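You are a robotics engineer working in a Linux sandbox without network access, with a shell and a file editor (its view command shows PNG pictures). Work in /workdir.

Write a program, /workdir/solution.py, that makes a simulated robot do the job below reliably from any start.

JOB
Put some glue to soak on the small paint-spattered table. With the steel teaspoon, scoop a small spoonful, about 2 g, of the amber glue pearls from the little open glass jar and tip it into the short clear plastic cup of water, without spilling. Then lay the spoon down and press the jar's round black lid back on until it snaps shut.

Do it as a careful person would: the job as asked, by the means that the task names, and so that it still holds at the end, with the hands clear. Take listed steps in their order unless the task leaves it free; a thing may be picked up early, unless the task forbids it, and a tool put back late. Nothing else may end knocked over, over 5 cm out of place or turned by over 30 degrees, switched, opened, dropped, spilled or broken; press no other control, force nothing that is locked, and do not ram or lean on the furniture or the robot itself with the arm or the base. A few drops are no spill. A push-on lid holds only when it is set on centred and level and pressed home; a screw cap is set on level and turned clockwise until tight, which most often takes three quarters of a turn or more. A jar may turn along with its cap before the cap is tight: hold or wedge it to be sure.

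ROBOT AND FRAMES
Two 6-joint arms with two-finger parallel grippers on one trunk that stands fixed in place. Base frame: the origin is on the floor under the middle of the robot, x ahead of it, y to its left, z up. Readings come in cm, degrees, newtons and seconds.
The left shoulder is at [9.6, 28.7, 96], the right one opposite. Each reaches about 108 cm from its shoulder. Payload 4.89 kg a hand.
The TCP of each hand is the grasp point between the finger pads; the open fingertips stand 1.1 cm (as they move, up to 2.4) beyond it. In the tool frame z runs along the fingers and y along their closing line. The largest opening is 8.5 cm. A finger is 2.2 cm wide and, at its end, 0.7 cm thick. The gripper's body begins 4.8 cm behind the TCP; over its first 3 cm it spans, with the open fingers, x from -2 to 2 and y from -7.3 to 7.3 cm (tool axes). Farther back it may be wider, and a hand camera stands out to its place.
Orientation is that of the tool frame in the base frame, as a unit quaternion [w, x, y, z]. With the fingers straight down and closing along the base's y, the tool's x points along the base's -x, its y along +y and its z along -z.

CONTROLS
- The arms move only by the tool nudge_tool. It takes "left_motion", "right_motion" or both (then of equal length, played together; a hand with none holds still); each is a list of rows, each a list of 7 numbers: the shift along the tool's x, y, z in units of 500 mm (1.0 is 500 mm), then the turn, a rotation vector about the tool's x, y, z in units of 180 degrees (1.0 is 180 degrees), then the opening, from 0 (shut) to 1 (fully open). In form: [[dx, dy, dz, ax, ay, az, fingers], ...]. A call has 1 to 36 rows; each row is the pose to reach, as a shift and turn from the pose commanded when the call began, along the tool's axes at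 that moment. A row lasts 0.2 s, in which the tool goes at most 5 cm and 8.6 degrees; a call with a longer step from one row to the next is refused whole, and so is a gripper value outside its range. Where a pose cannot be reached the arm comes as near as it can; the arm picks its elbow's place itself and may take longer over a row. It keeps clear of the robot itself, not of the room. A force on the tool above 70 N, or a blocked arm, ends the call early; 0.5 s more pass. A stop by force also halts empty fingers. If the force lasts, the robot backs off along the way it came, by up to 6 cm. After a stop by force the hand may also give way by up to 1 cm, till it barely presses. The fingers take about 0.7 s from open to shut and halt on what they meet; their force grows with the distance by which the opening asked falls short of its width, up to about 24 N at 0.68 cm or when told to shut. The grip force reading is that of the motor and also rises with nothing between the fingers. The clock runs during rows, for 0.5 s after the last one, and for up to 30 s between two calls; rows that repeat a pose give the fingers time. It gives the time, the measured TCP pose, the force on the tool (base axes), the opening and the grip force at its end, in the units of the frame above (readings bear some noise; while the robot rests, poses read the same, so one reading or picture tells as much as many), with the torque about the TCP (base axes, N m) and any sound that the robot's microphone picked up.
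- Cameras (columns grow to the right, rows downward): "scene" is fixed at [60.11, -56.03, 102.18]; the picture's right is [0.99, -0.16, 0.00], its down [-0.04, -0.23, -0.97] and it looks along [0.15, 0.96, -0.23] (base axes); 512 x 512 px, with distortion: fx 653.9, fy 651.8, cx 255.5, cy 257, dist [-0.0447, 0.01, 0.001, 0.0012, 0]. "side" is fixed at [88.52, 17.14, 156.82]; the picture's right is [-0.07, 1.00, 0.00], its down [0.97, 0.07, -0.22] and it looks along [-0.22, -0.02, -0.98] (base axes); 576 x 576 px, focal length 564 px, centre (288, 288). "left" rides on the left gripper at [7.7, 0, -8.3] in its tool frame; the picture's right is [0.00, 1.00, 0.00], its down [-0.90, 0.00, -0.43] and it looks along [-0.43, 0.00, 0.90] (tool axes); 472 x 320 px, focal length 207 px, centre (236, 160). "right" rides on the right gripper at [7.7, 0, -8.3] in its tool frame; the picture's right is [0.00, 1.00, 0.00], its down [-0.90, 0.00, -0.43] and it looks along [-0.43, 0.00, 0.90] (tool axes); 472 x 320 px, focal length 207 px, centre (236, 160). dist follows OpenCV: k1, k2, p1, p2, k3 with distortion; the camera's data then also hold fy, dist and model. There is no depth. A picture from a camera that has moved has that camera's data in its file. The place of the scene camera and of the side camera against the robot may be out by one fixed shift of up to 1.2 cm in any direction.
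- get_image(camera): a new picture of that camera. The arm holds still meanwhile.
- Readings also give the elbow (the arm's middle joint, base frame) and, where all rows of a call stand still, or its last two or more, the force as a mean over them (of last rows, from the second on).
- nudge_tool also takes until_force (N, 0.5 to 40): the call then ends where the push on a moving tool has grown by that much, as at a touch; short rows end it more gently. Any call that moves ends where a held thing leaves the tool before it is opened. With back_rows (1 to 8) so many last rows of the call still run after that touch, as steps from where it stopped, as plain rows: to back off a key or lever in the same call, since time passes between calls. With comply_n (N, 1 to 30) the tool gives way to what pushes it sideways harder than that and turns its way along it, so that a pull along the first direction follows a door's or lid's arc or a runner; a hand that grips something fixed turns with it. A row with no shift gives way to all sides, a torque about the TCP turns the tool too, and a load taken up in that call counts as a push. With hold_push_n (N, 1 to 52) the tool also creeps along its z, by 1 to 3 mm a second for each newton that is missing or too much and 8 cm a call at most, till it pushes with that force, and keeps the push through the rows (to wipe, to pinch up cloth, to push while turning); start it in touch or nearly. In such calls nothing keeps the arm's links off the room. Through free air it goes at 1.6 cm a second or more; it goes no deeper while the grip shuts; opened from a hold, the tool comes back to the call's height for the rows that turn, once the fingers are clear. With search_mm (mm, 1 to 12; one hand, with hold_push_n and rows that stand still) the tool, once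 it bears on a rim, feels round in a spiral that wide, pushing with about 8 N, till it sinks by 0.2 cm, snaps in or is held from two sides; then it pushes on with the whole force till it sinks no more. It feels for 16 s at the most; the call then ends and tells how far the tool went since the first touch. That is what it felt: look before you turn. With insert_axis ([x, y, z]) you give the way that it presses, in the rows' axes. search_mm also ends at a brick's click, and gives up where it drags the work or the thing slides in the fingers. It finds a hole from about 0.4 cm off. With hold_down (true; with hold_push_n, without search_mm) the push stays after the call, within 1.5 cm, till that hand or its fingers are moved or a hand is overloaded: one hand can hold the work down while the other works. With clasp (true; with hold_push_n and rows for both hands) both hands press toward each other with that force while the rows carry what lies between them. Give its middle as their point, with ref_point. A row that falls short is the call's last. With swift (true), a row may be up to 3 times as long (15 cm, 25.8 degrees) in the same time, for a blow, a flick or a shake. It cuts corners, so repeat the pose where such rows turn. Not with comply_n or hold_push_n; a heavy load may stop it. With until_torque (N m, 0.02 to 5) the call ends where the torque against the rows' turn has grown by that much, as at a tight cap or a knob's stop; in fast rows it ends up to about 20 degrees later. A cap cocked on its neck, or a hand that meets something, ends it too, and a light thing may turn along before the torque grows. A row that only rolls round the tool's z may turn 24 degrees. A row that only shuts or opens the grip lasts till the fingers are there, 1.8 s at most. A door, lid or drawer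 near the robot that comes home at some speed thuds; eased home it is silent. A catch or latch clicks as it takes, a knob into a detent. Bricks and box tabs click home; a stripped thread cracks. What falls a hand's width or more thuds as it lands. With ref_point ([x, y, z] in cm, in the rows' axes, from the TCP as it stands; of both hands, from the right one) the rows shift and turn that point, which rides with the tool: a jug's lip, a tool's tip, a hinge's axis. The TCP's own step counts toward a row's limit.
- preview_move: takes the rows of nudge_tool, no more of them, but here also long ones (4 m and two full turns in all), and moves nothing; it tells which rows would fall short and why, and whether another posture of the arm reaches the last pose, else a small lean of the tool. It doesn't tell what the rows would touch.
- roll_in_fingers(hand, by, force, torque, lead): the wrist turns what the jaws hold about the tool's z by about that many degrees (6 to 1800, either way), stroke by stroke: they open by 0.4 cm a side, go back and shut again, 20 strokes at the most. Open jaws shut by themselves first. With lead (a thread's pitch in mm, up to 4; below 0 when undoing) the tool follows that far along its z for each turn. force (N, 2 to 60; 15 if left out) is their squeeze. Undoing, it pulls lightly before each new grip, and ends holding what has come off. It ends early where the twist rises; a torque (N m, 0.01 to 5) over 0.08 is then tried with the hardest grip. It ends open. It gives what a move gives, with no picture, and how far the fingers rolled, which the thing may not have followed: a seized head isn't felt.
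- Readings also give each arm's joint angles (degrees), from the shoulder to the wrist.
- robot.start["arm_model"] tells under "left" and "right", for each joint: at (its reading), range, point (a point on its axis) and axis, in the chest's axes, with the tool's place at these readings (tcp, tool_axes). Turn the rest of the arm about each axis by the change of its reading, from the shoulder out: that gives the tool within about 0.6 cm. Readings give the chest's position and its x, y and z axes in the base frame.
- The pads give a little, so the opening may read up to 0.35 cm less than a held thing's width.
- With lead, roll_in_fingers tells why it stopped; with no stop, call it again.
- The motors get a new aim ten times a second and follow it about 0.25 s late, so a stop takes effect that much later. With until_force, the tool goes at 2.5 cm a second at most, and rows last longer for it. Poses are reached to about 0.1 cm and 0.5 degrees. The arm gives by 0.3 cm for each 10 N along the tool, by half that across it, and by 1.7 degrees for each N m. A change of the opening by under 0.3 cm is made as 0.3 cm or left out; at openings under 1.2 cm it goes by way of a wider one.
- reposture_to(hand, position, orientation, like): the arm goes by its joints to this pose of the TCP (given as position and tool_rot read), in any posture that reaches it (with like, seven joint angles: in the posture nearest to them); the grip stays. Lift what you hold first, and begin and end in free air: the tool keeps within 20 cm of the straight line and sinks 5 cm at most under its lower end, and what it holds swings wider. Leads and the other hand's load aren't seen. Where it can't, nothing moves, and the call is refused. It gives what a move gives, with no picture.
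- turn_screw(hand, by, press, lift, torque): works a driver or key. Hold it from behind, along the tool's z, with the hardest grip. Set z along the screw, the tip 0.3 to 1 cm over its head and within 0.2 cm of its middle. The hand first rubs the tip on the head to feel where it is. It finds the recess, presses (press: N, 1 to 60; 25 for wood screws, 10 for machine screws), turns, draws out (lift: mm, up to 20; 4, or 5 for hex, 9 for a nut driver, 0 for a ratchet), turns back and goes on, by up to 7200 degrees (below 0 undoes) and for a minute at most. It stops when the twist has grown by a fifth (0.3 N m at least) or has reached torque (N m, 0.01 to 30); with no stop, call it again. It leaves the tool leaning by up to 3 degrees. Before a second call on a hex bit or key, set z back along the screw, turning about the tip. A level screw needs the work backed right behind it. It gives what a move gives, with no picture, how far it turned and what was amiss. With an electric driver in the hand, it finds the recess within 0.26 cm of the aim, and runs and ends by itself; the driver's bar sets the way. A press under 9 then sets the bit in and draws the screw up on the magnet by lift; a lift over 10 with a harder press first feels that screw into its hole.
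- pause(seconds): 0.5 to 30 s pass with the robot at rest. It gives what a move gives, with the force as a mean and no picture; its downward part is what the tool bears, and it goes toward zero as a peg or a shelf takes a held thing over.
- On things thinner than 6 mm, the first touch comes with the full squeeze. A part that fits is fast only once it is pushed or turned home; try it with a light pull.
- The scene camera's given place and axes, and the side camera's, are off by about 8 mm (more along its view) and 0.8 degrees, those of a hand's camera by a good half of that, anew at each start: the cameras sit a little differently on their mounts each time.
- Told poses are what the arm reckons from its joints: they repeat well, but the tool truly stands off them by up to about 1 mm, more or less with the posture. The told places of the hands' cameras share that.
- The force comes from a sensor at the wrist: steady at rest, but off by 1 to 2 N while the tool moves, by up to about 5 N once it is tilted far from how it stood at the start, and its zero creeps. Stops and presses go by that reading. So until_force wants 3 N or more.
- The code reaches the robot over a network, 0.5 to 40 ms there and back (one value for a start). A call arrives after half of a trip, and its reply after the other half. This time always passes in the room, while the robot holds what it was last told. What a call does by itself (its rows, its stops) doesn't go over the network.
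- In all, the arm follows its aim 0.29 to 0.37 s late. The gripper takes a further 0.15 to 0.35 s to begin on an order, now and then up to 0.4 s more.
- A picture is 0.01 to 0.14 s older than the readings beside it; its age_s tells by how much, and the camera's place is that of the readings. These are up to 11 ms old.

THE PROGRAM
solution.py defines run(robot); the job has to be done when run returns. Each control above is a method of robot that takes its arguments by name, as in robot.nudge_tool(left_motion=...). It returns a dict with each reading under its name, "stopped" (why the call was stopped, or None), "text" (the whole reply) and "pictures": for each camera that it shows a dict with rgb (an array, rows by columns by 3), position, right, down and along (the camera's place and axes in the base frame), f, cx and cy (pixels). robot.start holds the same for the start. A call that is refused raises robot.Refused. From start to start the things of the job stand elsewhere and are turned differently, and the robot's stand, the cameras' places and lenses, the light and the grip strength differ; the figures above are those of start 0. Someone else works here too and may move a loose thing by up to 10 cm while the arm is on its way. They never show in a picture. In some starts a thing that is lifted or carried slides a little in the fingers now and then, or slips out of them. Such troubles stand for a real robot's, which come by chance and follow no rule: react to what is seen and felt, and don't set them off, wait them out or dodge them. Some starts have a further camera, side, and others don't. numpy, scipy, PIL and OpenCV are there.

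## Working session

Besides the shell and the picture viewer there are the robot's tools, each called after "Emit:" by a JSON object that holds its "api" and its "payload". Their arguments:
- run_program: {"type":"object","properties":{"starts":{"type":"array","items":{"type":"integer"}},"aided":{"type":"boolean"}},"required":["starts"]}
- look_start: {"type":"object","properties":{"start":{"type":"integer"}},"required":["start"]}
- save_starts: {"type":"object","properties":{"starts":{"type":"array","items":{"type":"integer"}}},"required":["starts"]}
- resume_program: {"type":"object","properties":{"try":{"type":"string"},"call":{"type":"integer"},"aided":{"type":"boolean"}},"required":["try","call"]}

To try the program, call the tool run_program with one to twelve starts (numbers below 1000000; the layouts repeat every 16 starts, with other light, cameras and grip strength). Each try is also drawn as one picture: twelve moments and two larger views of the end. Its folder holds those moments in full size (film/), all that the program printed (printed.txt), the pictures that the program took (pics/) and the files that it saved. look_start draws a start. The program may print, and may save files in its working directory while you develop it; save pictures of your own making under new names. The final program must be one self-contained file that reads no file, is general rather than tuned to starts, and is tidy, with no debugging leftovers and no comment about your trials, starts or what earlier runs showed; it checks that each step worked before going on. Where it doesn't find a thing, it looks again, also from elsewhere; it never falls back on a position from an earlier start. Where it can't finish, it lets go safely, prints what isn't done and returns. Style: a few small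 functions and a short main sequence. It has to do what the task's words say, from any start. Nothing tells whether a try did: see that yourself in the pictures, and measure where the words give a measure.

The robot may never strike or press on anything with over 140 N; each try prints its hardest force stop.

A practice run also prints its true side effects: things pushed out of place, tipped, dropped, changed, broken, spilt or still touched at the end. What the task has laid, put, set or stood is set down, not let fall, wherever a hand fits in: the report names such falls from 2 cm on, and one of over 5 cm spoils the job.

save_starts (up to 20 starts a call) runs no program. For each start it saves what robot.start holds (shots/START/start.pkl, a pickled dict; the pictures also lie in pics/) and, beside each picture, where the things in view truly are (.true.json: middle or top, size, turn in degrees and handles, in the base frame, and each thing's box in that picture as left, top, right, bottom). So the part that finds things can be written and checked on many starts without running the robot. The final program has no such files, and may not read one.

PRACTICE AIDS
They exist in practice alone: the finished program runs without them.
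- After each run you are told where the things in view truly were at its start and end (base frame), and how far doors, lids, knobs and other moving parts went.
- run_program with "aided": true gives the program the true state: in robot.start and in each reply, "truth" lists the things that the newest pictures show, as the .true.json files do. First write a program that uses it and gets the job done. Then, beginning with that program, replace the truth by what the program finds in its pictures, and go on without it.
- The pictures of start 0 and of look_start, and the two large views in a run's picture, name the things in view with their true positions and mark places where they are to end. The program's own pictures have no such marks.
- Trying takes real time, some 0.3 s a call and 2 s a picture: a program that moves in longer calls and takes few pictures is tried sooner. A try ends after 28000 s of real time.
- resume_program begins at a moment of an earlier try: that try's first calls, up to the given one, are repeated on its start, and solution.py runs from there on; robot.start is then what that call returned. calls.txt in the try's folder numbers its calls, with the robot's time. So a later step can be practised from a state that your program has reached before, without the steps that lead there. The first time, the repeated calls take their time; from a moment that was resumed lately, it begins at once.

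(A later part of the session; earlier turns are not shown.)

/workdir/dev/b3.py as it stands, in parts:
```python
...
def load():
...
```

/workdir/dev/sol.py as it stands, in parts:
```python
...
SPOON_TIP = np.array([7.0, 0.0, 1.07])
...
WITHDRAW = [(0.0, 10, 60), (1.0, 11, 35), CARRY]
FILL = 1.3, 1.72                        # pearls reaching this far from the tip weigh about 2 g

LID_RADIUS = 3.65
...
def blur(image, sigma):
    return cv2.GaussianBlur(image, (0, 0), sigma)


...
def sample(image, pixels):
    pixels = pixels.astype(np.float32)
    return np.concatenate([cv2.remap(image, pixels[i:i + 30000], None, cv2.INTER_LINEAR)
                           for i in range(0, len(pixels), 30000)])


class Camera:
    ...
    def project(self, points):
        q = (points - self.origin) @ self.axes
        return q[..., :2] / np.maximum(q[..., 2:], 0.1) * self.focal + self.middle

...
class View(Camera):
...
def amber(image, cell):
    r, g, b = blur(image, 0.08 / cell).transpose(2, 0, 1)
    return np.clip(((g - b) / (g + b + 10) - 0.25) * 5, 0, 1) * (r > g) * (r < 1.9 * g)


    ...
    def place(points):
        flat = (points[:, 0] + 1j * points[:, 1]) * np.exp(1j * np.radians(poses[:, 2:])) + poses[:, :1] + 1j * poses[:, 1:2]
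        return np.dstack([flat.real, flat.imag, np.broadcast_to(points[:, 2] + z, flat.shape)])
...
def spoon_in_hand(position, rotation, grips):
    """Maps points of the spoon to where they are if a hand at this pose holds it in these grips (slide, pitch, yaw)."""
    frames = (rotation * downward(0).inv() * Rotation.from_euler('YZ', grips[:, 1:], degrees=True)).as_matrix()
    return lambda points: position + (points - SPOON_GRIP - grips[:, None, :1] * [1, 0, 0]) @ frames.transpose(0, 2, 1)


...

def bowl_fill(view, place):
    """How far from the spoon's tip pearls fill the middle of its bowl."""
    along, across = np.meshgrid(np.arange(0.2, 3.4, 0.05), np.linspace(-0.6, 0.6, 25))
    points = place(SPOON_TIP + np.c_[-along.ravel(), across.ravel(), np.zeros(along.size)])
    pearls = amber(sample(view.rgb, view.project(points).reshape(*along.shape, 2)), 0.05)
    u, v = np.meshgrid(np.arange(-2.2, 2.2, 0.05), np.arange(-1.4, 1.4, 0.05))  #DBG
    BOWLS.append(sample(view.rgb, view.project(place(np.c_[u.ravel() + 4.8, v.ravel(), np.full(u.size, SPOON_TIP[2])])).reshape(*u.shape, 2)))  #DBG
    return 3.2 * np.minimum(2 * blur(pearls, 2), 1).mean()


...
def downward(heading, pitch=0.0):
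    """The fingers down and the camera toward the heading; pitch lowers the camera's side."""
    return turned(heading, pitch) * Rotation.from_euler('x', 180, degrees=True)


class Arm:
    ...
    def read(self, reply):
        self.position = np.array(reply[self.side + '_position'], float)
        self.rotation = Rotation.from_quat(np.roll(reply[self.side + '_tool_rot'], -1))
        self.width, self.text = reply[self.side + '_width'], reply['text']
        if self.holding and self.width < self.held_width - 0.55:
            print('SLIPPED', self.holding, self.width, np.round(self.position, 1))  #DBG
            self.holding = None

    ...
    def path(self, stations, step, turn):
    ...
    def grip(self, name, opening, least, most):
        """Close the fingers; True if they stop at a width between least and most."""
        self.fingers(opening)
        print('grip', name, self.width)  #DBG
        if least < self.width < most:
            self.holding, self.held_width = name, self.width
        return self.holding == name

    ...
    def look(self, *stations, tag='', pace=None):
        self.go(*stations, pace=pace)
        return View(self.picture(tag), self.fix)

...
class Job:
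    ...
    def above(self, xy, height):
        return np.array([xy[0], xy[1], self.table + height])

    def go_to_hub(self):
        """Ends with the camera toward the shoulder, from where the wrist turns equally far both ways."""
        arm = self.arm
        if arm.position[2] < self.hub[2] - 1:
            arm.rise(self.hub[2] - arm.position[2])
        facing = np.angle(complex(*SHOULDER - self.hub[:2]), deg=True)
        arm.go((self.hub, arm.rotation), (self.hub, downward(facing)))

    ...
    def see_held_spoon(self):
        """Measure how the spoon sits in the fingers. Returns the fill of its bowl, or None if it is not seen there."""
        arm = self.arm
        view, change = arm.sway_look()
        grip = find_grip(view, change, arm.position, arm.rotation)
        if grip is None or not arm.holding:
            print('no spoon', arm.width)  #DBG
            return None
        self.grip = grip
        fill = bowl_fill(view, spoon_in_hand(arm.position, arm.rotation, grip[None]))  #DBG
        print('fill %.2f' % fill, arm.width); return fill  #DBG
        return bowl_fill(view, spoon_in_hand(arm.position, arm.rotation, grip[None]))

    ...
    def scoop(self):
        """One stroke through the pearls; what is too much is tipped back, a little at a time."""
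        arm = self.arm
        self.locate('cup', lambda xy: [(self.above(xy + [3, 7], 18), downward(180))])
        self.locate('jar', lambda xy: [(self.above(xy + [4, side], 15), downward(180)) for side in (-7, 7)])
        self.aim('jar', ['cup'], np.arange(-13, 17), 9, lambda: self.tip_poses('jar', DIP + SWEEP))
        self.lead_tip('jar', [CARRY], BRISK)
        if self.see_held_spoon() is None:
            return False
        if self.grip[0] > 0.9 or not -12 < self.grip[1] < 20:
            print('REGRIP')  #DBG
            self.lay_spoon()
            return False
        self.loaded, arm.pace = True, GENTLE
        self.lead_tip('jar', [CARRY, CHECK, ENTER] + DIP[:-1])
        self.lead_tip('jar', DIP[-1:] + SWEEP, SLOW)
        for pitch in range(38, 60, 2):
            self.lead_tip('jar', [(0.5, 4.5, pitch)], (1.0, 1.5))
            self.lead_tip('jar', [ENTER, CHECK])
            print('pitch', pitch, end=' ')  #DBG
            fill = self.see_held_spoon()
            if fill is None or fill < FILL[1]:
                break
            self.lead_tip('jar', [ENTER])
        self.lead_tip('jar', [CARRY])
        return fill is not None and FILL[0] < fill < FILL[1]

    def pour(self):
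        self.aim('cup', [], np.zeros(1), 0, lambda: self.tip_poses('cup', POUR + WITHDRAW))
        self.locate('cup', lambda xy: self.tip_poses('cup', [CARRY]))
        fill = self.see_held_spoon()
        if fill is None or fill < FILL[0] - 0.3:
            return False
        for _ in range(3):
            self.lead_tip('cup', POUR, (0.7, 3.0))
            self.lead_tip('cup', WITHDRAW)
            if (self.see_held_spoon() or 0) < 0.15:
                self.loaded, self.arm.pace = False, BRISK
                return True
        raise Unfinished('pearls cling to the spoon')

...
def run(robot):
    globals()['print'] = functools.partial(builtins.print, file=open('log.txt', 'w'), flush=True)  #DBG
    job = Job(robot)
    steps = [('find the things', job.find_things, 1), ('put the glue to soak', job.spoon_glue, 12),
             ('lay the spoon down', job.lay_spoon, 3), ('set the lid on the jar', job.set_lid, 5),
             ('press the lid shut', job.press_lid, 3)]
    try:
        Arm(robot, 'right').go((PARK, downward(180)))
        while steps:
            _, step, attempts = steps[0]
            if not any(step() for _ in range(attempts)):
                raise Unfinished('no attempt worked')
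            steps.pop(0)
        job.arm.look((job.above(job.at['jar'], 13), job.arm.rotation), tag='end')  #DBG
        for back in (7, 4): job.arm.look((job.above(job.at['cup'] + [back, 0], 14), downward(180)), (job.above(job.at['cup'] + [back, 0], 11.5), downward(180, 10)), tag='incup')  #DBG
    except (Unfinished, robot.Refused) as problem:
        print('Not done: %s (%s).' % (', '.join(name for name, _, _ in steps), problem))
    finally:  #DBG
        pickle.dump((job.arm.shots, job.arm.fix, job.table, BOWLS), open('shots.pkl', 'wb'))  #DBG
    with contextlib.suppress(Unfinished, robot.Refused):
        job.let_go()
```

```bash
cd /workdir; cp dev/sol.py solution.py; cat > /tmp/c.py <<'E'
import sys,pickle,glob; sys.path.insert(0,'dev')
from sol import *
rows=[]
for r in ('41','45','42','58','44','60'):
    B=pickle.load(open('runs/029_start%s/shots.pkl'%r,'rb'))[3]
    for b in B[:4 if r in('41','45') else 2]:
        im=cv2.resize(np.clip(255*(b[...,::-1]/200)**.8,0,255).astype(np.uint8),None,fx=4,fy=4,interpolation=cv2.INTER_CUBIC)
        m=cv2.resize(np.minimum(2*blur(amber(b,.05),2),1),None,fx=4,fy=4)
        cs,_=cv2.findContours((m>.5).astype(np.uint8),cv2.RETR_LIST,cv2.CHAIN_APPROX_NONE); cv2.drawContours(im,cs,-1,(255,255,0),1)
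        cv2.putText(im,r,(3,20),0,.7,(0,255,0),2); rows.append(im)
cv2.imwrite('v.png',np.vstack([np.hstack(rows[i:i+4]) for i in range(0,16,4)]))
E
python3 /tmp/c.py
```

```text
(no output)
```

View /workdir/v.png

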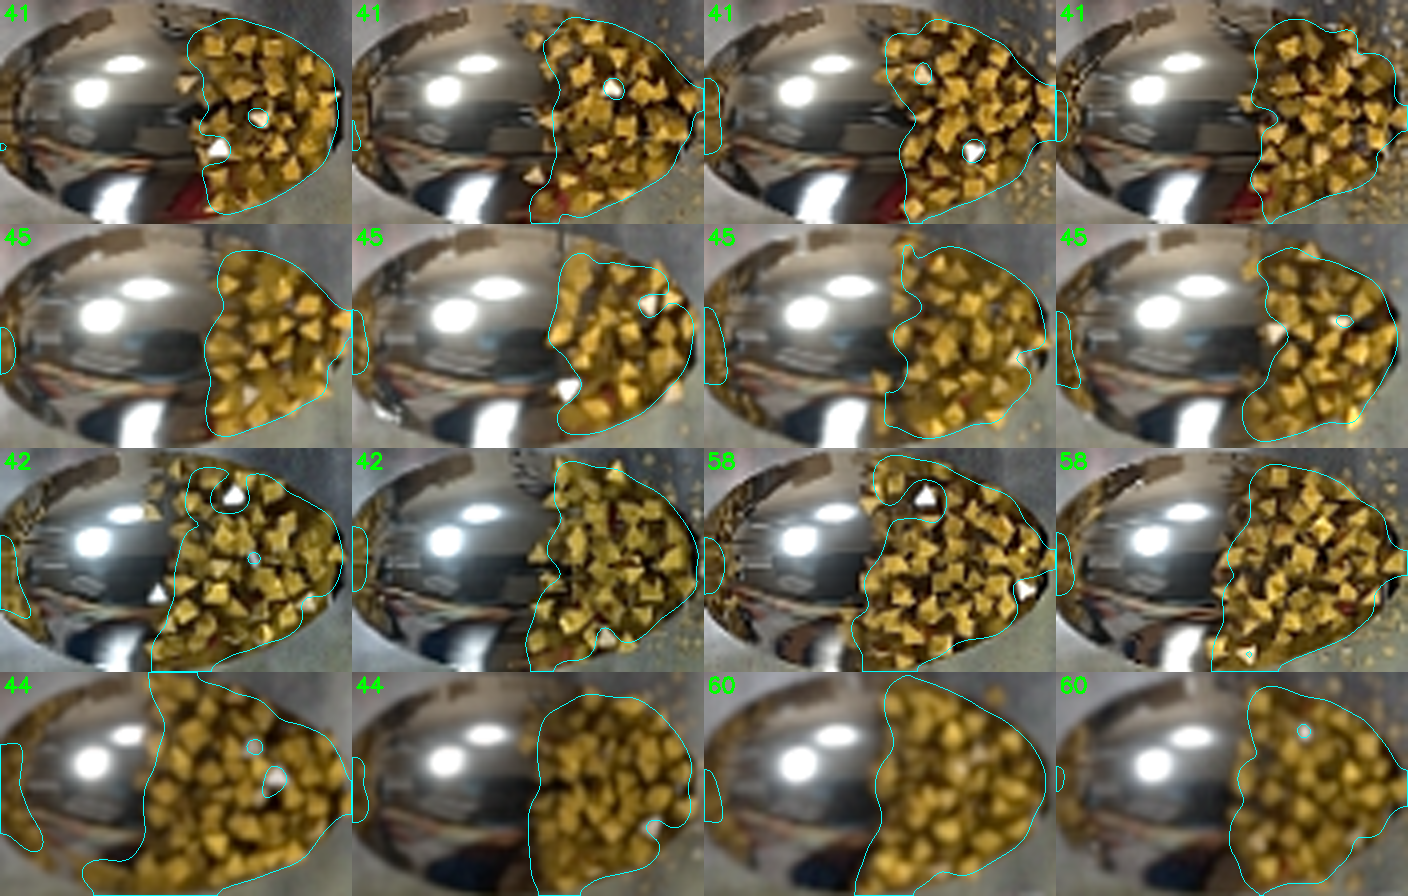

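```bash
cd /workdir && cat > dev/fill2.py <<'E'
import sys,pickle,glob,re; sys.path.insert(0,'dev')
from sol import *
np.set_printoptions(suppress=True,precision=2,linewidth=200)
G={'41':8,'45':6,'42':7,'58':6,'44':6,'60':5}
cal={r:pickle.load(open('runs/029_start%s/shots.pkl'%r,'rb'))[3] for r in G}
pairs=[]
for r in sorted(glob.glob('runs/02[678]_*')):
    B=pickle.load(open(r+'/shots.pkl','rb'))[3]; L=[l for l in open(r+'/log.txt') if 'fill' in l]
    if len(B)!=len(L): print('skip',r); continue
    for i in range(1,len(B)):
        if L[i-1].startswith('pitch') and not L[i].startswith('pitch') and float(L[i].split('fill')[1].split()[0])>1: pairs.append((B[i-1],B[i]))
def fill(b,w,close,gain):
    a=amber(b,.05)
    if close: a=cv2.morphologyEx(a,cv2.MORPH_CLOSE,cv2.getStructuringElement(cv2.MORPH_ELLIPSE,(close,close)),borderType=cv2.BORDER_REPLICATE)
    a=np.minimum(gain*blur(a,2),1); n=int(w/.05)
    a=a[28-n:29+n,20:]
    k=a[:,:-20].mean()*2.4+ (a[n-8:n+9,-20:-4].mean()*.8)
    return k
for w in (.6,.8,1.0):
  for close in (0,9,13):
    for gain in (1,2):
        f=lambda b: fill(b,w,close,gain)
        best=[]
        for p in (2,):
            k=np.array([G[r]/sum(f(b)**p for b in cal[r]) for r in G])
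        d=np.array([f(a)-f(b) for a,b in pairs])
        print(w,close,gain,'k',k,'mean %.3f cv %.3f'%(k.mean(),k.std()/k.mean()),'| jar-cup %.3f sd %.3f'%(d.mean(),d.std()),len(d))
E
python3 dev/fill2.py
```

```text
0.6 0 1 k [1.32 0.96 1.36 1.59 0.92 0.9 ] mean 1.176 cv 0.225 | jar-cup 0.001 sd 0.070 48
0.6 0 2 k [0.77 0.63 0.72 0.79 0.69 0.67] mean 0.712 cv 0.080 | jar-cup -0.014 sd 0.056 48
0.6 9 1 k [1.   0.79 1.03 1.25 0.79 0.81] mean 0.944 cv 0.177 | jar-cup 0.007 sd 0.063 48
0.6 9 2 k [0.69 0.58 0.68 0.75 0.65 0.66] mean 0.669 cv 0.077 | jar-cup -0.012 sd 0.053 48
0.6 13 1 k [0.89 0.72 0.93 1.09 0.73 0.79] mean 0.857 cv 0.148 | jar-cup 0.009 sd 0.049 48
0.6 13 2 k [0.68 0.56 0.68 0.73 0.65 0.65] mean 0.659 cv 0.078 | jar-cup -0.010 sd 0.043 48
0.8 0 1 k [1.26 0.95 1.39 1.62 0.92 0.9 ] mean 1.174 cv 0.232 | jar-cup 0.003 sd 0.068 48
0.8 0 2 k [0.74 0.62 0.73 0.82 0.69 0.67] mean 0.711 cv 0.089 | jar-cup -0.014 sd 0.054 48
0.8 9 1 k [0.97 0.78 1.05 1.28 0.8  0.81] mean 0.948 cv 0.189 | jar-cup 0.010 sd 0.057 48
0.8 9 2 k [0.67 0.57 0.7  0.78 0.65 0.66] mean 0.671 cv 0.090 | jar-cup -0.010 sd 0.049 48
0.8 13 1 k [0.86 0.72 0.94 1.1  0.74 0.78] mean 0.857 cv 0.154 | jar-cup 0.013 sd 0.045 48
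0.8 13 2 k [0.66 0.56 0.68 0.73 0.65 0.65] mean 0.655 cv 0.080 | jar-cup -0.009 sd 0.042 48
1.0 0 1 k [1.23 0.96 1.43 1.63 0.92 0.9 ] mean 1.178 cv 0.237 | jar-cup 0.020 sd 0.064 48
1.0 0 2 k [0.72 0.61 0.75 0.82 0.68 0.67] mean 0.709 cv 0.094 | jar-cup -0.009 sd 0.051 48
1.0 9 1 k [0.97 0.79 1.09 1.3  0.8  0.81] mean 0.960 cv 0.195 | jar-cup 0.030 sd 0.053 48
1.0 9 2 k [0.67 0.57 0.72 0.78 0.64 0.65] mean 0.670 cv 0.096 | jar-cup -0.005 sd 0.045 48
1.0 13 1 k [0.87 0.73 0.96 1.12 0.75 0.79] mean 0.868 cv 0.158 | jar-cup 0.033 sd 0.043 48
1.0 13 2 k [0.66 0.55 0.69 0.73 0.64 0.65] mean 0.652 cv 0.082 | jar-cup -0.004 sd 0.040 48
```

```bash
cd /workdir && cat >> dev/fill2.py <<'E'
print('----')
def fill(b,w,close,frac):
    n=int(w/.05); a=amber(b,.05)[28-n:29+n,20:-4]
    a=blur(cv2.morphologyEx(a,cv2.MORPH_CLOSE,cv2.getStructuringElement(cv2.MORPH_ELLIPSE,(close,close))),2)
    lev=np.percentile(a,85)
    return 3.2*(a>max(frac*lev,.15)).mean(),lev
for w in (.6,.8):
  for close in (9,13):
    for frac in (.3,.4,.5):
        f=lambda b: fill(b,w,close,frac)[0]
        k=np.array([G[r]/sum(f(b)**2 for b in cal[r]) for r in G]); d=np.array([f(a)-f(b) for a,b in pairs])
        print(w,close,frac,'k',k,'mean %.3f cv %.3f'%(k.mean(),k.std()/k.mean()),'| jar-cup %.3f sd %.3f'%(d.mean(),d.std()))
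for r in sorted(glob.glob('runs/02[369]_*')):
    B=pickle.load(open(r+'/shots.pkl','rb'))[3]; v=np.array([fill(b,.8,13,.4) for b in B])
    print(r,v[:,0][:14],'lev %.2f'%v[v[:,0]>1,1].mean())
E
python3 dev/fill2.py | sed -n '/----/,$p'
```

```text
----
0.6 9 0.3 k [0.73 0.61 0.7  0.76 0.67 0.68] mean 0.691 cv 0.072 | jar-cup -0.024 sd 0.061
0.6 9 0.4 k [0.78 0.66 0.75 0.82 0.69 0.71] mean 0.734 cv 0.070 | jar-cup -0.030 sd 0.068
0.6 9 0.5 k [0.83 0.71 0.8  0.88 0.71 0.75] mean 0.782 cv 0.080 | jar-cup -0.035 sd 0.075
0.6 13 0.3 k [0.72 0.59 0.71 0.73 0.67 0.68] mean 0.681 cv 0.068 | jar-cup -0.018 sd 0.047
0.6 13 0.4 k [0.76 0.63 0.75 0.76 0.69 0.71] mean 0.716 cv 0.068 | jar-cup -0.023 sd 0.052
0.6 13 0.5 k [0.81 0.67 0.8  0.81 0.71 0.74] mean 0.757 cv 0.072 | jar-cup -0.027 sd 0.057
0.8 9 0.3 k [0.73 0.63 0.77 0.84 0.71 0.72] mean 0.734 cv 0.088 | jar-cup 0.034 sd 0.058
0.8 9 0.4 k [0.79 0.69 0.84 0.94 0.75 0.78] mean 0.797 cv 0.098 | jar-cup 0.045 sd 0.062
0.8 9 0.5 k [0.87 0.75 0.93 1.04 0.79 0.84] mean 0.869 cv 0.108 | jar-cup 0.052 sd 0.070
0.8 13 0.3 k [0.69 0.59 0.73 0.74 0.67 0.68] mean 0.682 cv 0.070 | jar-cup -0.003 sd 0.047
0.8 13 0.4 k [0.74 0.63 0.77 0.78 0.7  0.72] mean 0.725 cv 0.069 | jar-cup 0.001 sd 0.052
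0.8 13 0.5 k [0.79 0.68 0.84 0.9  0.73 0.76] mean 0.782 cv 0.091 | jar-cup 0.013 sd 0.059
runs/023_start41 [0.   0.   2.08 2.07 2.05 1.96 1.36 0.   1.92 1.82 1.83 1.83 1.58 1.57] lev 1.00
runs/023_start42 [0.   0.   1.94 1.93 1.85 1.6  1.8  0.  ] lev 0.98
runs/023_start43 [0.02 0.   2.31 2.23 2.2  2.02 1.82 1.67 1.08 0.  ] lev 1.00
runs/023_start44 [0.02 0.   2.12 2.13 1.96 1.94 1.92 1.94 1.27 1.27 0.  ] lev 1.00
runs/023_start45 [0.   0.   1.93 1.98 1.96 1.98 2.01 1.99 0.72 0.   1.1  0.   0.93 0.  ] lev 1.00
runs/023_start46 [0.   0.   1.88 1.98 1.97 2.07 1.51 2.22 0.  ] lev 1.00
runs/023_start47 [0.   0.   2.19 2.02 2.23 2.25 2.23 2.18 1.69 1.5  0.64 0.  ] lev 1.00
runs/023_start48 [0.   0.   2.09 2.09 2.14 1.59 1.58 0.  ] lev 1.00
runs/026_start43 [0.   0.   2.37 2.37 2.37 2.29 2.24 1.48 1.54 0.   0.02] lev 1.00
runs/026_start45 [0.   0.   1.75 1.77 1.75 0.   0.  ] lev 1.00
runs/029_start41 [1.66 1.63 1.65 1.64] lev 1.00
runs/029_start42 [1.83 1.65 1.72] lev 0.97
runs/029_start44 [2.27 1.83] lev 1.00
runs/029_start45 [1.47 1.48 1.7  1.49] lev 1.00
runs/029_start58 [1.97 1.94] lev 0.95
runs/029_start60 [1.9  1.84] lev 1.00
```

```bash
cd /workdir && python3 - <<'E'
s=open('dev/sol.py').read()
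def rep(a,b):
    global s
    assert s.count(a)==1,(a,s.count(a)); s=s.replace(a,b)
rep("FILL = 1.3, 1.72                        # pearls reaching this far from the tip weigh about 2 g\n",
"DOSE, LEEWAY = 2.0, 0.3                 # grams\nHEAP = 0.68                             # grams in a heap at the spoon's tip, per square of its length\n")
a=s.index('def bowl_fill'); b=s.index("    u, v = np.meshgrid(np.arange(-2.2")
s=s[:a]+'''def grams_in_bowl(view, place):
    """The weight of the pearls in the spoon, from how far their heap reaches back from its tip."""
    along, across = np.meshgrid(np.arange(0.2, 3.4, 0.05), np.linspace(-0.8, 0.8, 33))
    points = place(SPOON_TIP + np.c_[-along.ravel(), across.ravel(), np.zeros(along.size)])
    pearls = amber(sample(view.rgb, view.project(points).reshape(*along.shape, 2)), 0.05)
    heap = blur(cv2.morphologyEx(pearls, cv2.MORPH_CLOSE, cv2.getStructuringElement(cv2.MORPH_ELLIPSE, (13, 13))), 2) > 0.3
'''+s[b:]
rep("    return 3.2 * np.minimum(2 * blur(pearls, 2), 1).mean()\n","    return HEAP * (3.2 * heap.mean()) ** 2\n")
rep('''        fill = bowl_fill(view, spoon_in_hand(arm.position, arm.rotation, grip[None]))  #DBG
        print('fill %.2f' % fill, arm.width); return fill  #DBG
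        return bowl_fill(''','''        fill = grams_in_bowl(view, spoon_in_hand(arm.position, arm.rotation, grip[None]))  #DBG
        print('fill %.2f' % fill, arm.width); return fill  #DBG
        return grams_in_bowl(''')
rep("Returns the fill of its bowl, or None","Returns the grams in its bowl, or None")
rep('''            fill = self.see_held_spoon()
            if fill is None or fill < FILL[1]:
''','''            grams = self.see_held_spoon()
            if grams is None or grams < DOSE + LEEWAY:
''')
rep("        return fill is not None and FILL[0] < fill < FILL[1]\n","        return grams is not None and abs(grams - DOSE) < LEEWAY\n")
rep('''        fill = self.see_held_spoon()
        if fill is None or fill < FILL[0] - 0.3:
''','''        grams = self.see_held_spoon()
        if grams is None or abs(grams - DOSE) > 1.5 * LEEWAY:
''')
rep("(self.see_held_spoon() or 0) < 0.15","(self.see_held_spoon() or 0) < 0.01")
rep("job.spoon_glue, 12)","job.spoon_glue, 15)")
rep('''            steps.pop(0)
''','''            steps.pop(0)
            if len(steps) in (4, 0): spots = spots if not steps else [job.at['jar'] + [3, 0], job.at['cup'] + [3, 0]]; job.go_to_hub(); [job.arm.look((job.above(xy, 13), downward(180)), tag='stray') for xy in spots]  #DBG
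''')
rep('''        job.arm.look((job.above(job.at['jar'], 13), job.arm.rotation), tag='end')  #DBG
''','')
rep("for back in (7, 4): job.arm","for back in (5,): job.arm")
open('dev/sol.py','w').write(s)
E
cat > dev/log.py <<'E'
import sys,re,numpy as np
for r in sys.argv[1:]:
    t=open(r+'/log.txt').read(); o=[]
    for l in t.split('\n'):
        m=re.search(r'held \[(.*?)\] score (\S+) fill (\S+)',l); p=re.match(r'pitch (\d+)',l)
        if m:
            g=np.array(m[1].split(),float); flag=''
            if 'last' not in dir() or last is None or abs(g[0]-last[0])>.3 or abs(g[1]-last[1])>3: flag='<%.1f,%.0f>'%(g[0],g[1]); last=g
            if float(m[2])<1.0: flag+='(s%s)'%m[2]
            if p: o.append('%s%s'%(m[3][:3],flag)); lp=p[1]
            elif float(m[3])>0: o.append('@%s cup=%s%s'%(lp if 'lp' in dir() else '',m[3],flag))
            else: o.append('e'+flag)
        elif re.search('no spoon|REGRIP|SLIP|STOP|Not done',l): o.append('\n     !!'+l+'\n    ')
        elif l.startswith('  spoon'): o.append('S'+l.split()[-1])
        elif 'moved' in l and float(l.split()[-1])>.35: o.append('[%s]'%l[l.index('locate'):])
        elif l.startswith('lay'): o.append('lay%s'%(l.split()[-1].strip(']') if 'True' in l else l))
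        elif l.startswith('laid'): o.append('laid'+l.split()[-1])
        elif l.startswith('lid slide'): o.append('slide%s/%s'%(l.split()[2],l.split()[4]))
        elif l.startswith('set'): o.append('gap'+re.search(r'gap (\S+)',l)[1])
        elif l.startswith('press'): o.append(l)
        elif l.startswith('grip'): o.append('w'+l.split()[-1])
    last=None
    sc={n:min(map(float,re.findall(r'\(%s (\S+)\)'%n,t) or [9])) for n in ('jar','cup','lid')}
    print(r[-3:].strip('t'),' '.join(o),'min',*sc.values())
E
cat > dev/stray.py <<'E'
import sys,pickle,re; sys.path.insert(0,'dev')
from sol import *
ims=[]
for r in sys.argv[1:]:
    sh,fix,z,_=pickle.load(open(r+'/shots.pkl','rb')); S=[s for s in sh if s[0]=='stray']
    if len(S)<4: continue
    for a,b in ((S[0],S[2]),(S[1],S[3])):
        A,B=[blur(np.log(s[1]['rgb'].astype(np.float32)+30),.8) for s in (a,b)]
        ga,gb=[cv2.cvtColor(s[1]['rgb'],cv2.COLOR_RGB2GRAY) for s in (a,b)]
        H=np.eye(3,dtype=np.float32)
        try: H=cv2.findTransformECC(ga,gb,H,cv2.MOTION_HOMOGRAPHY,(3,30,1e-4))[1]
        except cv2.error: pass
        B=cv2.warpPerspective(B,H,(472,320),flags=cv2.INTER_CUBIC|cv2.WARP_INVERSE_MAP)
        d=B-A; d-=blur(d,8); im=np.clip(np.abs(d).max(2)*500,0,255).astype(np.uint8)[:240,76:396].copy()
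        cv2.putText(im,r[-3:],(3,235),0,.5,255); ims.append(im)
while len(ims)%6: ims.append(ims[0]*0)
cv2.imwrite('v.png',np.vstack([np.hstack(ims[i:i+6]) for i in range(0,len(ims),6)]))
E
cp dev/sol.py solution.py; python3 -c "import solution"; python3 dev/log.py runs/026_*
```

```text
43 S0.88 w0.76 e<0.0,12> e 2.3 2.4(s0.98) 2.4 2.3 2.2 1.4 @48 cup=1.59<0.5,17> e<0.8,18> @48 cup=0.02 lay0.14 laid1.01 w7.25 slide-0.22/0.59 gap5.00 gap4.29 press True 7.62 min 0.27 0.29 0.32
45 S0.90 w0.77 @48 cup=0.02<-0.0,10> e 1.8 1.6 @40 cup=1.76 e e lay-0.02 laid1.01 w7.24 slide-0.14/1.14 gap4.98 gap4.35 press True 7.58 min 0.49 0.32 0.35
```

Emit:
{"api": "run_program", "payload": {"starts": [49,50,51,52,53,54,55,56,57]}}

```text
start 49: the program ran to its end; ended at 401 s after 272 calls; force stops 0; side effects: none; picture: runs/030_start49/film.png
truly, at the start (base frame, cm): teaspoon middle [82.7, 31.0, 67.1], turned -176.0 degrees; glue pearls jar middle [75.0, 22.0, 68.5], turned -90.0 degrees; plastic water cup middle [76.4, 12.1, 69.9], turned -113.0 degrees; square-headed lily slat middle [55.6, 65.9, 98.2], turned 0.0 degrees; pale lily slat middle [64.1, 65.9, 98.1], turned 0.0 degrees; coppered lily slat middle [47.5, 65.9, 97.9], turned 0.0 degrees; grape slat middle [72.9, 65.9, 98.0], turned 0.0 degrees; water lily slat middle [39.5, 65.9, 97.9], turned 0.0 degrees; laurel slat middle [31.8, 65.8, 97.6], turned 0.0 degrees; paint rag middle [73.3, 45.6, 67.9], its own corners [[65.0, 44.1, 65.7], [78.7, 41.1, 66.4], [81.0, 46.0, 66.4], [68.0, 49.4, 66.1]], 36% lying open; silvered olive slat middle [24.0, 65.8, 97.5], turned 0.0 degrees; rinsing mug middle [81.0, 52.4, 69.6], turned 135.0 degrees; glue pearls lid middle [88.0, 19.0, 66.6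], turned -90.0 degrees; plastic palette middle [84.3, 37.0, 66.2], turned -90.0 degrees
truly, at the end (base frame, cm): teaspoon middle [82.7, 30.9, 67.1], turned -176.0 degrees; glue pearls jar middle [75.1, 22.1, 68.5], turned -91.0 degrees; plastic water cup middle [76.4, 12.1, 69.9], turned -113.0 degrees; glue pearls lid middle [75.1, 22.1, 70.8], turned -124.0 degrees; plastic palette middle [84.4, 36.9, 66.2], turned -90.0 degrees; paint rag middle [73.3, 45.6, 67.9], its own corners [[65.0, 44.0, 65.7], [78.7, 41.1, 66.4], [81.0, 46.0, 66.4], [68.0, 49.4, 66.1]], 36% lying open; fine brush middle [95.9, 17.7, 66.2], turned 94.0 degrees; rinsing mug middle [81.0, 52.4, 69.6], turned 135.0 degrees; fine brush middle [103.0, 37.3, 84.9], turned 77.0 degrees; fine brush middle [97.8, 15.4, 66.4], turned 87.0 degrees; green earth pot lid middle [104.6, 25.6, 73.6], turned -88.0 degrees; dark blue pot lid middle [104.6, 33.3, 73.6], turned -92.0 degrees; green earth paint pot middle [104.6, 25.6, 70.6], turned -88.0 degrees; dark blue paint pot middle [104.6, 33.3, 70.6], turned -92.0 degrees; fine brush middle [99.3, 14.9, 66.3], turned 87.0 degrees; violet pot lid middle [104.6, 19.7, 73.6], turned -91.0 degrees

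start 50: the program ran to its end; ended at 469 s after 363 calls; force stops 0; side effects: none; picture: runs/030_start50/film.png
truly, at the start (base frame, cm): teaspoon middle [76.3, 35.3, 67.1], turned 160.0 degrees; glue pearls jar middle [67.3, 21.2, 68.5], turned -92.0 degrees; plastic water cup middle [68.0, 11.0, 69.9], turned -90.0 degrees; square-headed lily slat middle [50.6, 65.9, 98.2], turned 0.0 degrees; pale lily slat middle [59.1, 65.9, 98.1], turned 0.0 degrees; coppered lily slat middle [42.5, 65.9, 97.9], turned 0.0 degrees; grape slat middle [67.9, 65.9, 98.0], turned 0.0 degrees; water lily slat middle [34.5, 65.9, 97.9], turned 0.0 degrees; laurel slat middle [26.8, 65.8, 97.6], turned 0.0 degrees; paint rag middle [68.3, 45.6, 67.9], its own corners [[60.0, 44.1, 65.7], [73.7, 41.1, 66.4], [76.0, 46.0, 66.4], [63.0, 49.4, 66.1]], 36% lying open; silvered olive slat middle [19.0, 65.8, 97.5], turned 0.0 degrees; rinsing mug middle [76.0, 52.4, 69.6], turned 135.0 degrees; olive slat middle [11.3, 65.8, 97.5], turned 0.0 degrees
truly, at the end (base frame, cm): teaspoon middle [76.3, 35.4, 67.1], turned 161.0 degrees; glue pearls jar middle [67.2, 21.4, 68.5], turned -85.0 degrees; plastic water cup middle [68.0, 11.0, 69.9], turned -90.0 degrees; glue pearls lid middle [67.2, 21.4, 70.8], turned -126.0 degrees; plastic palette middle [79.5, 36.9, 66.2], turned -90.0 degrees; paint rag middle [68.3, 45.8, 67.7], its own corners [[59.5, 42.5, 66.0], [74.2, 42.0, 66.2], [76.0, 46.0, 66.4], [63.0, 49.4, 66.1]], 34% lying open; rinsing mug middle [76.0, 52.4, 69.6], turned 135.0 degrees; fine brush middle [98.0, 37.3, 84.9], turned 77.0 degrees; fine brush middle [90.9, 17.7, 66.2], turned 94.0 degrees; dark blue pot lid middle [99.6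, 33.3, 73.6], turned -92.0 degrees; picture card middle [98.8, 41.8, 84.5], turned -90.0 degrees; red pot lid middle [99.6, 39.2, 73.6], turned -89.0 degrees; dark blue paint pot middle [99.6, 33.3, 70.6], turned -92.0 degrees; wicker basket middle [99.2, 41.1, 79.2], turned -88.0 degrees; green earth pot lid middle [99.6, 25.6, 73.6], turned -88.0 degrees; red paint pot middle [99.6, 39.2, 70.6], turned -89.0 degrees

start 51: the program ran to its end; ended at 319 s after 220 calls; force stops 0; side effects: none; picture: runs/030_start51/film.png
truly, at the start (base frame, cm): teaspoon middle [82.9, 35.5, 67.1], turned -161.0 degrees; glue pearls jar middle [67.5, 20.9, 68.5], turned -59.0 degrees; plastic water cup middle [68.0, 11.0, 69.9], turned -90.0 degrees; square-headed lily slat middle [50.6, 65.9, 98.2], turned 0.0 degrees; coppered lily slat middle [42.5, 65.9, 97.9], turned 0.0 degrees; pale lily slat middle [59.1, 65.9, 98.1], turned 0.0 degrees; water lily slat middle [34.5, 65.9, 97.9], turned 0.0 degrees; grape slat middle [67.9, 65.9, 98.0], turned 0.0 degrees; laurel slat middle [26.8, 65.8, 97.6], turned 0.0 degrees; paint rag middle [68.3, 45.6, 67.9], its own corners [[60.0, 44.1, 65.7], [73.7, 41.1, 66.4], [76.0, 46.0, 66.4], [63.0, 49.4, 66.1]], 36% lying open; silvered olive slat middle [19.0, 65.8, 97.5], turned 0.0 degrees; rinsing mug middle [76.0, 52.4, 69.6], turned 135.0 degrees; hook chain middle [16.9, 62.2, 68.5], turned to 0.0 degrees (shut -70.0, open 70.0); glue pearls lid middle [83.0, 19.0, 66.6], turned -90.0 degrees; plastic palette middle [79.3, 37.0, 66.2], turned -90.0 degrees; olive slat middle [11.3, 65.8, 97.5], turned 0.0 degrees
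truly, at the end (base frame, cm): teaspoon middle [82.9, 35.7, 67.2], turned -161.0 degrees; glue pearls jar middle [67.3, 20.9, 68.5], turned -62.0 degrees; plastic water cup middle [68.0, 11.0, 69.9], turned -90.0 degrees; plastic palette middle [79.4, 37.0, 66.2], turned -90.0 degrees; glue pearls lid middle [67.3, 20.9, 70.8], turned -117.0 degrees; paint rag middle [68.3, 45.6, 67.9], its own corners [[60.0, 44.0, 65.7], [73.7, 41.1, 66.4], [76.0, 46.0, 66.4], [63.0, 49.4, 66.1]], 36% lying open; rinsing mug middle [76.0, 52.4, 69.6], turned 135.0 degrees; fine brush middle [98.9, 37.6, 84.9], turned 80.0 degrees; dark blue pot lid middle [99.6, 33.3, 73.6], turned -92.0 degrees; fine brush middle [90.9, 17.7, 66.2], turned 94.0 degrees; red pot lid middle [99.6, 39.2, 73.6], turned -89.0 degrees; dark blue paint pot middle [99.6, 33.3, 70.6], turned -92.0 degrees; wicker basket middle [99.2, 41.1, 79.2], turned -88.0 degrees; green earth pot lid middle [99.6, 25.6, 73.6], turned -88.0 degrees; picture card middle [99.7, 42.1, 84.5], turned -87.0 degrees; red paint pot middle [99.6, 39.2, 70.6], turned -89.0 degrees
truly, parts that move: hook chain turns from -70 (shut) to 70 (open) degrees: 0 at the start, 0 to 0 on the way, 0 at the end

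start 52: the program ran to its end; ended at 306 s after 196 calls; force stops 0; side effects: none; picture: runs/030_start52/film.png
truly, at the start (base frame, cm): teaspoon middle [78.8, 36.0, 67.0], turned 18.0 degrees; glue pearls jar middle [71.7, 22.8, 68.5], turned 72.0 degrees; plastic water cup middle [73.4, 12.7, 69.9], turned -173.0 degrees; coppered lily slat middle [47.5, 65.9, 97.9], turned 0.0 degrees; square-headed lily slat middle [55.6, 65.9, 98.2], turned 0.0 degrees; water lily slat middle [39.5, 65.9, 97.9], turned 0.0 degrees; pale lily slat middle [64.1, 65.9, 98.1], turned 0.0 degrees; laurel slat middle [31.8, 65.8, 97.6], turned 0.0 degrees; silvered olive slat middle [24.0, 65.8, 97.5], turned 0.0 degrees; grape slat middle [72.9, 65.9, 98.0], turned 0.0 degrees; paint rag middle [73.3, 45.6, 67.9], its own corners [[65.0, 44.1, 65.7], [78.7, 41.1, 66.4], [81.0, 46.0, 66.4], [68.0, 49.4, 66.1]], 36% lying open; rinsing mug middle [81.0, 52.4, 69.6], turned 135.0 degrees; glue pearls lid middle [88.0, 19.0, 66.6], turned -90.0 degrees
truly, at the end (base frame, cm): teaspoon middle [78.9, 36.0, 67.0], turned 20.0 degrees; glue pearls jar middle [71.7, 22.8, 68.5], turned 72.0 degrees; plastic water cup middle [73.4, 12.7, 69.9], turned -173.0 degrees; glue pearls lid middle [71.7, 22.8, 70.8], turned -120.0 degrees; paint rag middle [73.3, 45.6, 67.9], its own corners [[65.0, 44.0, 65.7], [78.7, 41.1, 66.4], [81.0, 46.0, 66.4], [68.0, 49.4, 66.1]], 36% lying open; plastic palette middle [84.4, 36.9, 66.2], turned -90.0 degrees; rinsing mug middle [81.0, 52.4, 69.6], turned 135.0 degrees; fine brush middle [103.0, 37.3, 84.9], turned 77.0 degrees; fine brush middle [95.9, 17.7, 66.2], turned 94.0 degrees; dark blue pot lid middle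 [104.6, 33.3, 73.6], turned -92.0 degrees; picture card middle [103.8, 41.8, 84.5], turned -90.0 degrees; red pot lid middle [104.6, 39.2, 73.6], turned -89.0 degrees; wicker basket middle [104.2, 41.1, 79.2], turned -88.0 degrees; dark blue paint pot middle [104.6, 33.3, 70.6], turned -92.0 degrees; red paint pot middle [104.6, 39.2, 70.6], turned -89.0 degrees; green earth pot lid middle [104.6, 25.6, 73.6], turned -88.0 degrees

start 53: the program ran to its end; ended at 277 s after 191 calls; force stops 0; side effects: none; picture: runs/030_start53/film.png
truly, at the start (base frame, cm): teaspoon middle [88.0, 32.6, 67.1], turned 159.0 degrees; glue pearls jar middle [77.4, 21.5, 68.5], turned 31.0 degrees; plastic water cup middle [73.0, 11.0, 69.9], turned -90.0 degrees; coppered lily slat middle [47.5, 65.9, 97.9], turned 0.0 degrees; square-headed lily slat middle [55.6, 65.9, 98.2], turned 0.0 degrees; pale lily slat middle [64.1, 65.9, 98.1], turned 0.0 degrees; water lily slat middle [39.5, 65.9, 97.9], turned 0.0 degrees; paint rag middle [73.3, 45.6, 67.9], its own corners [[65.0, 44.1, 65.7], [78.7, 41.1, 66.4], [81.0, 46.0, 66.4], [68.0, 49.4, 66.1]], 36% lying open; laurel slat middle [31.8, 65.8, 97.6], turned 0.0 degrees; grape slat middle [72.9, 65.9, 98.0], turned 0.0 degrees; silvered olive slat middle [24.0, 65.8, 97.5], turned 0.0 degrees; rinsing mug middle [81.0, 52.4, 69.6], turned 135.0 degrees; plastic palette middle [84.3, 37.0, 66.2], turned -90.0 degrees
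truly, at the end (base frame, cm): teaspoon middle [88.0, 32.6, 67.1], turned 161.0 degrees; glue pearls jar middle [77.0, 21.7, 68.5], turned 29.0 degrees; plastic water cup middle [73.0, 11.0, 69.9], turned -90.0 degrees; glue pearls lid middle [77.0, 21.7, 70.8], turned -80.0 degrees; plastic palette middle [84.4, 37.0, 66.2], turned -90.0 degrees; paint rag middle [73.3, 45.6, 67.9], its own corners [[65.0, 44.0, 65.7], [78.7, 41.1, 66.4], [81.0, 46.0, 66.4], [68.0, 49.4, 66.1]], 36% lying open; rinsing mug middle [81.0, 52.4, 69.6], turned 135.0 degrees; fine brush middle [95.9, 17.7, 66.2], turned 94.0 degrees; fine brush middle [103.0, 37.3, 84.9], turned 77.0 degrees; dark blue pot lid middle [104.6, 33.3, 73.6], turned -92.0 degrees; green earth pot lid middle [104.6, 25.6, 73.6], turned -88.0 degrees; dark blue paint pot middle [104.6, 33.3, 70.6], turned -92.0 degrees; fine brush middle [97.8, 15.4, 66.4], turned 87.0 degrees; red pot lid middle [104.6, 39.2, 73.6], turned -89.0 degrees; green earth paint pot middle [104.6, 25.6, 70.6], turned -88.0 degrees; picture card middle [103.8, 41.8, 84.5], turned -90.0 degrees

start 54: the program ran to its end; ended at 289 s after 168 calls; force stops 1, the hardest at 70 N; side effects: none; picture: runs/030_start54/film.png
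truly, at the start (base frame, cm): teaspoon middle [75.6, 31.9, 67.1], turned 1.0 degrees; glue pearls jar middle [72.0, 21.3, 68.5], turned 1.0 degrees; plastic water cup middle [65.8, 10.2, 69.9], turned 55.0 degrees; pale lily slat middle [59.1, 65.9, 98.1], turned 0.0 degrees; square-headed lily slat middle [50.6, 65.9, 98.2], turned 0.0 degrees; grape slat middle [67.9, 65.9, 98.0], turned 0.0 degrees; coppered lily slat middle [42.4, 65.9, 97.9], turned 0.0 degrees; laurel slat middle [26.8, 65.8, 97.6], turned 0.0 degrees; paint rag middle [68.3, 45.6, 67.9], its own corners [[60.0, 44.1, 65.7], [73.7, 41.1, 66.4], [76.0, 46.0, 66.4], [63.0, 49.4, 66.1]], 36% lying open; rinsing mug middle [76.0, 52.4, 69.6], turned 135.0 degrees; silvered olive slat middle [19.0, 65.8, 97.5], turned 0.0 degrees; plastic palette middle [79.3, 37.0, 66.2], turned -90.0 degrees
truly, at the end (base frame, cm): teaspoon middle [75.7, 32.1, 67.1], turned -7.0 degrees; glue pearls jar middle [71.1, 19.0, 68.5], turned -14.0 degrees; plastic water cup middle [65.8, 10.2, 69.9], turned 55.0 degrees; glue pearls lid middle [71.1, 19.0, 70.8], turned -78.0 degrees; plastic palette middle [79.3, 37.0, 66.2], turned -90.0 degrees; paint rag middle [68.3, 45.6, 67.9], its own corners [[60.0, 44.1, 65.7], [73.7, 41.1, 66.4], [76.0, 46.0, 66.4], [63.0, 49.4, 66.1]], 36% lying open; rinsing mug middle [76.0, 52.4, 69.6], turned 135.0 degrees; fine brush middle [90.9, 17.7, 66.2], turned 94.0 degrees; fine brush middle [98.0, 37.3, 84.9], turned 77.0 degrees; fine brush middle [92.8, 15.4, 66.4], turned 87.0 degrees; green earth pot lid middle [99.6, 25.6, 73.6], turned -88.0 degrees; dark blue paint pot middle [99.6, 33.3, 70.6], turned -92.0 degrees; green earth paint pot middle [99.6, 25.6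, 70.6], turned -88.0 degrees; red pot lid middle [99.6, 39.2, 73.6], turned -89.0 degrees; fine brush middle [94.3, 14.9, 66.3], turned 87.0 degrees; picture card middle [98.8, 41.8, 84.5], turned -90.0 degrees

start 55: the program ran to its end; ended at 471 s after 296 calls; force stops 0; side effects: none; picture: runs/030_start55/film.png
truly, at the start (base frame, cm): teaspoon middle [83.9, 32.2, 67.1], turned 11.0 degrees; glue pearls jar middle [78.3, 21.8, 68.5], turned 117.0 degrees; plastic water cup middle [71.0, 10.8, 69.9], turned 34.0 degrees; pale lily slat middle [64.1, 65.9, 98.1], turned 0.0 degrees; square-headed lily slat middle [55.6, 65.9, 98.2], turned 0.0 degrees; coppered lily slat middle [47.5, 65.9, 97.9], turned 0.0 degrees; grape slat middle [72.9, 65.9, 98.0], turned 0.0 degrees; paint rag middle [73.3, 45.6, 67.9], its own corners [[65.0, 44.1, 65.7], [78.7, 41.1, 66.4], [81.0, 46.0, 66.4], [68.0, 49.4, 66.1]], 36% lying open; rinsing mug middle [81.0, 52.4, 69.6], turned 135.0 degrees; plastic palette middle [84.3, 37.0, 66.2], turned -90.0 degrees; glue pearls lid middle [88.0, 19.0, 66.6], turned -90.0 degrees
truly, at the end (base frame, cm): teaspoon middle [83.9, 32.3, 67.1], turned 11.0 degrees; glue pearls jar middle [78.3, 21.7, 68.5], turned 125.0 degrees; plastic water cup middle [71.0, 10.8, 69.9], turned 34.0 degrees; glue pearls lid middle [78.3, 21.7, 70.8], turned -91.0 degrees; plastic palette middle [84.3, 37.0, 66.2], turned -90.0 degrees; paint rag middle [73.3, 45.6, 67.9], its own corners [[65.0, 44.1, 65.7], [78.7, 41.1, 66.4], [81.0, 46.0, 66.4], [68.0, 49.4, 66.1]], 36% lying open; rinsing mug middle [81.0, 52.4, 69.6], turned 135.0 degrees; fine brush middle [95.9, 17.7, 66.2], turned 94.0 degrees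; fine brush middle [103.0, 37.3, 84.9], turned 77.0 degrees; green earth pot lid middle [104.6, 25.6, 73.6], turned -88.0 degrees; fine brush middle [97.8, 15.4, 66.4], turned 87.0 degrees; dark blue paint pot middle [104.6, 33.3, 70.6], turned -92.0 degrees; green earth paint pot middle [104.6, 25.6, 70.6], turned -88.0 degrees; red pot lid middle [104.6, 39.2, 73.6], turned -89.0 degrees; picture card middle [103.8, 41.8, 84.5], turned -90.0 degrees; violet pot lid middle [104.6, 19.7, 73.6], turned -91.0 degrees

start 56: the program ran to its end; ended at 235 s after 146 calls; force stops 0; side effects: none; picture: runs/030_start56/film.png
truly, at the start (base frame, cm): teaspoon middle [84.0, 34.5, 67.2], turned 51.0 degrees; glue pearls jar middle [70.0, 22.0, 68.5], turned -90.0 degrees; plastic water cup middle [70.5, 13.3, 69.9], turned -91.0 degrees; pale lily slat middle [59.1, 65.9, 98.1], turned 0.0 degrees; grape slat middle [67.9, 65.9, 98.0], turned 0.0 degrees; paint rag middle [68.3, 45.6, 67.9], its own corners [[60.0, 44.1, 65.7], [73.7, 41.1, 66.4], [76.0, 46.0, 66.4], [63.0, 49.4, 66.1]], 36% lying open; square-headed lily slat middle [50.6, 65.9, 98.2], turned 0.0 degrees; rinsing mug middle [76.0, 52.4, 69.6], turned 135.0 degrees; coppered lily slat middle [42.5, 65.9, 97.9], turned 0.0 degrees; plastic palette middle [79.3, 37.0, 66.2], turned -90.0 degrees; water lily slat middle [34.5, 65.9, 97.9], turned 0.0 degrees; fine brush middle [98.0, 37.3, 84.9], turned 77.0 degrees; picture card middle [98.8, 41.8, 84.5], turned -90.0 degrees; laurel slat middle [26.8, 65.8, 97.6], turned 0.0 degrees; wicker basket middle [99.2, 41.1, 79.2], turned -88.0 degrees; glue pearls lid middle [83.0, 19.0, 66.6], turned -90.0 degrees
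truly, at the end (base frame, cm): teaspoon middle [84.2, 34.6, 67.2], turned 52.0 degrees; glue pearls jar middle [69.7, 22.0, 68.5], turned -89.0 degrees; plastic water cup middle [70.5, 13.3, 69.9], turned -91.0 degrees; glue pearls lid middle [69.7, 22.0, 70.8], turned -137.0 degrees; plastic palette middle [79.3, 36.9, 66.2], turned -90.0 degrees; paint rag middle [68.3, 45.6, 67.9], its own corners [[60.0, 44.1, 65.7], [73.7, 41.1, 66.4], [76.0, 46.0, 66.4], [63.0, 49.4, 66.1]], 36% lying open; rinsing mug middle [76.0, 52.4, 69.6], turned 135.0 degrees; fine brush middle [98.0, 37.3, 84.9], turned 77.0 degrees; fine brush middle [90.9, 17.7, 66.2], turned 94.0 degrees; dark blue pot lid middle [99.6, 33.3, 73.6], turned -92.0 degrees; red pot lid middle [99.6, 39.2, 73.6], turned -89.0 degrees; picture card middle [98.8, 41.8, 84.5], turned -90.0 degrees; green earth pot lid middle [99.6, 25.6, 73.6], turned -88.0 degrees; dark blue paint pot middle [99.6, 33.3, 70.6], turned -92.0 degrees; wicker basket middle [99.2, 41.1, 79.2], turned -88.0 degrees; red paint pot middle [99.6, 39.2, 70.6], turned -89.0 degrees

start 57: the program ran to its end; ended at 268 s after 184 calls; force stops 0; side effects: none; picture: runs/030_start57/film.png
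truly, at the start (base frame, cm): teaspoon middle [88.1, 32.9, 67.1], turned -132.0 degrees; glue pearls jar middle [75.0, 22.0, 68.5], turned -90.0 degrees; plastic water cup middle [75.7, 11.1, 69.9], turned -141.0 degrees; square-headed lily slat middle [55.6, 65.9, 98.2], turned 0.0 degrees; coppered lily slat middle [47.5, 65.9, 97.9], turned 0.0 degrees; pale lily slat middle [64.1, 65.9, 98.1], turned 0.0 degrees; water lily slat middle [39.5, 65.9, 97.9], turned 0.0 degrees; grape slat middle [72.9, 65.9, 98.0], turned 0.0 degrees; paint rag middle [73.3, 45.6, 67.9], its own corners [[65.0, 44.1, 65.7], [78.7, 41.1, 66.4], [81.0, 46.0, 66.4], [68.0, 49.4, 66.1]], 36% lying open; rinsing mug middle [81.0, 52.4, 69.6], turned 135.0 degrees
truly, at the end (base frame, cm): teaspoon middle [88.1, 33.0, 67.2], turned -132.0 degrees; glue pearls jar middle [75.0, 22.0, 68.5], turned -90.0 degrees; plastic water cup middle [75.7, 11.1, 69.9], turned -141.0 degrees; glue pearls lid middle [75.0, 22.0, 70.8], turned -125.0 degrees; plastic palette middle [84.4, 37.0, 66.2], turned -90.0 degrees; paint rag middle [73.3, 45.6, 67.9], its own corners [[65.0, 44.0, 65.7], [78.7, 41.1, 66.4], [81.0, 46.0, 66.4], [68.0, 49.4, 66.1]], 36% lying open; rinsing mug middle [81.0, 52.4, 69.6], turned 135.0 degrees; fine brush middle [95.9, 17.7, 66.2], turned 94.0 degrees; fine brush middle [103.0, 37.3, 84.9], turned 77.0 degrees; dark blue pot lid middle [104.6, 33.3, 73.6], turned -92.0 degrees; green earth pot lid middle [104.6, 25.6, 73.6], turned -88.0 degrees; dark blue paint pot middle [104.6, 33.3, 70.6], turned -92.0 degrees; red pot lid middle [104.6, 39.2, 73.6], turned -89.0 degrees; fine brush middle [97.8, 15.4, 66.4], turned 87.0 degrees; green earth paint pot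 middle [104.6, 25.6, 70.6], turned -88.0 degrees; picture card middle [103.8, 41.8, 84.5], turned -90.0 degrees
```

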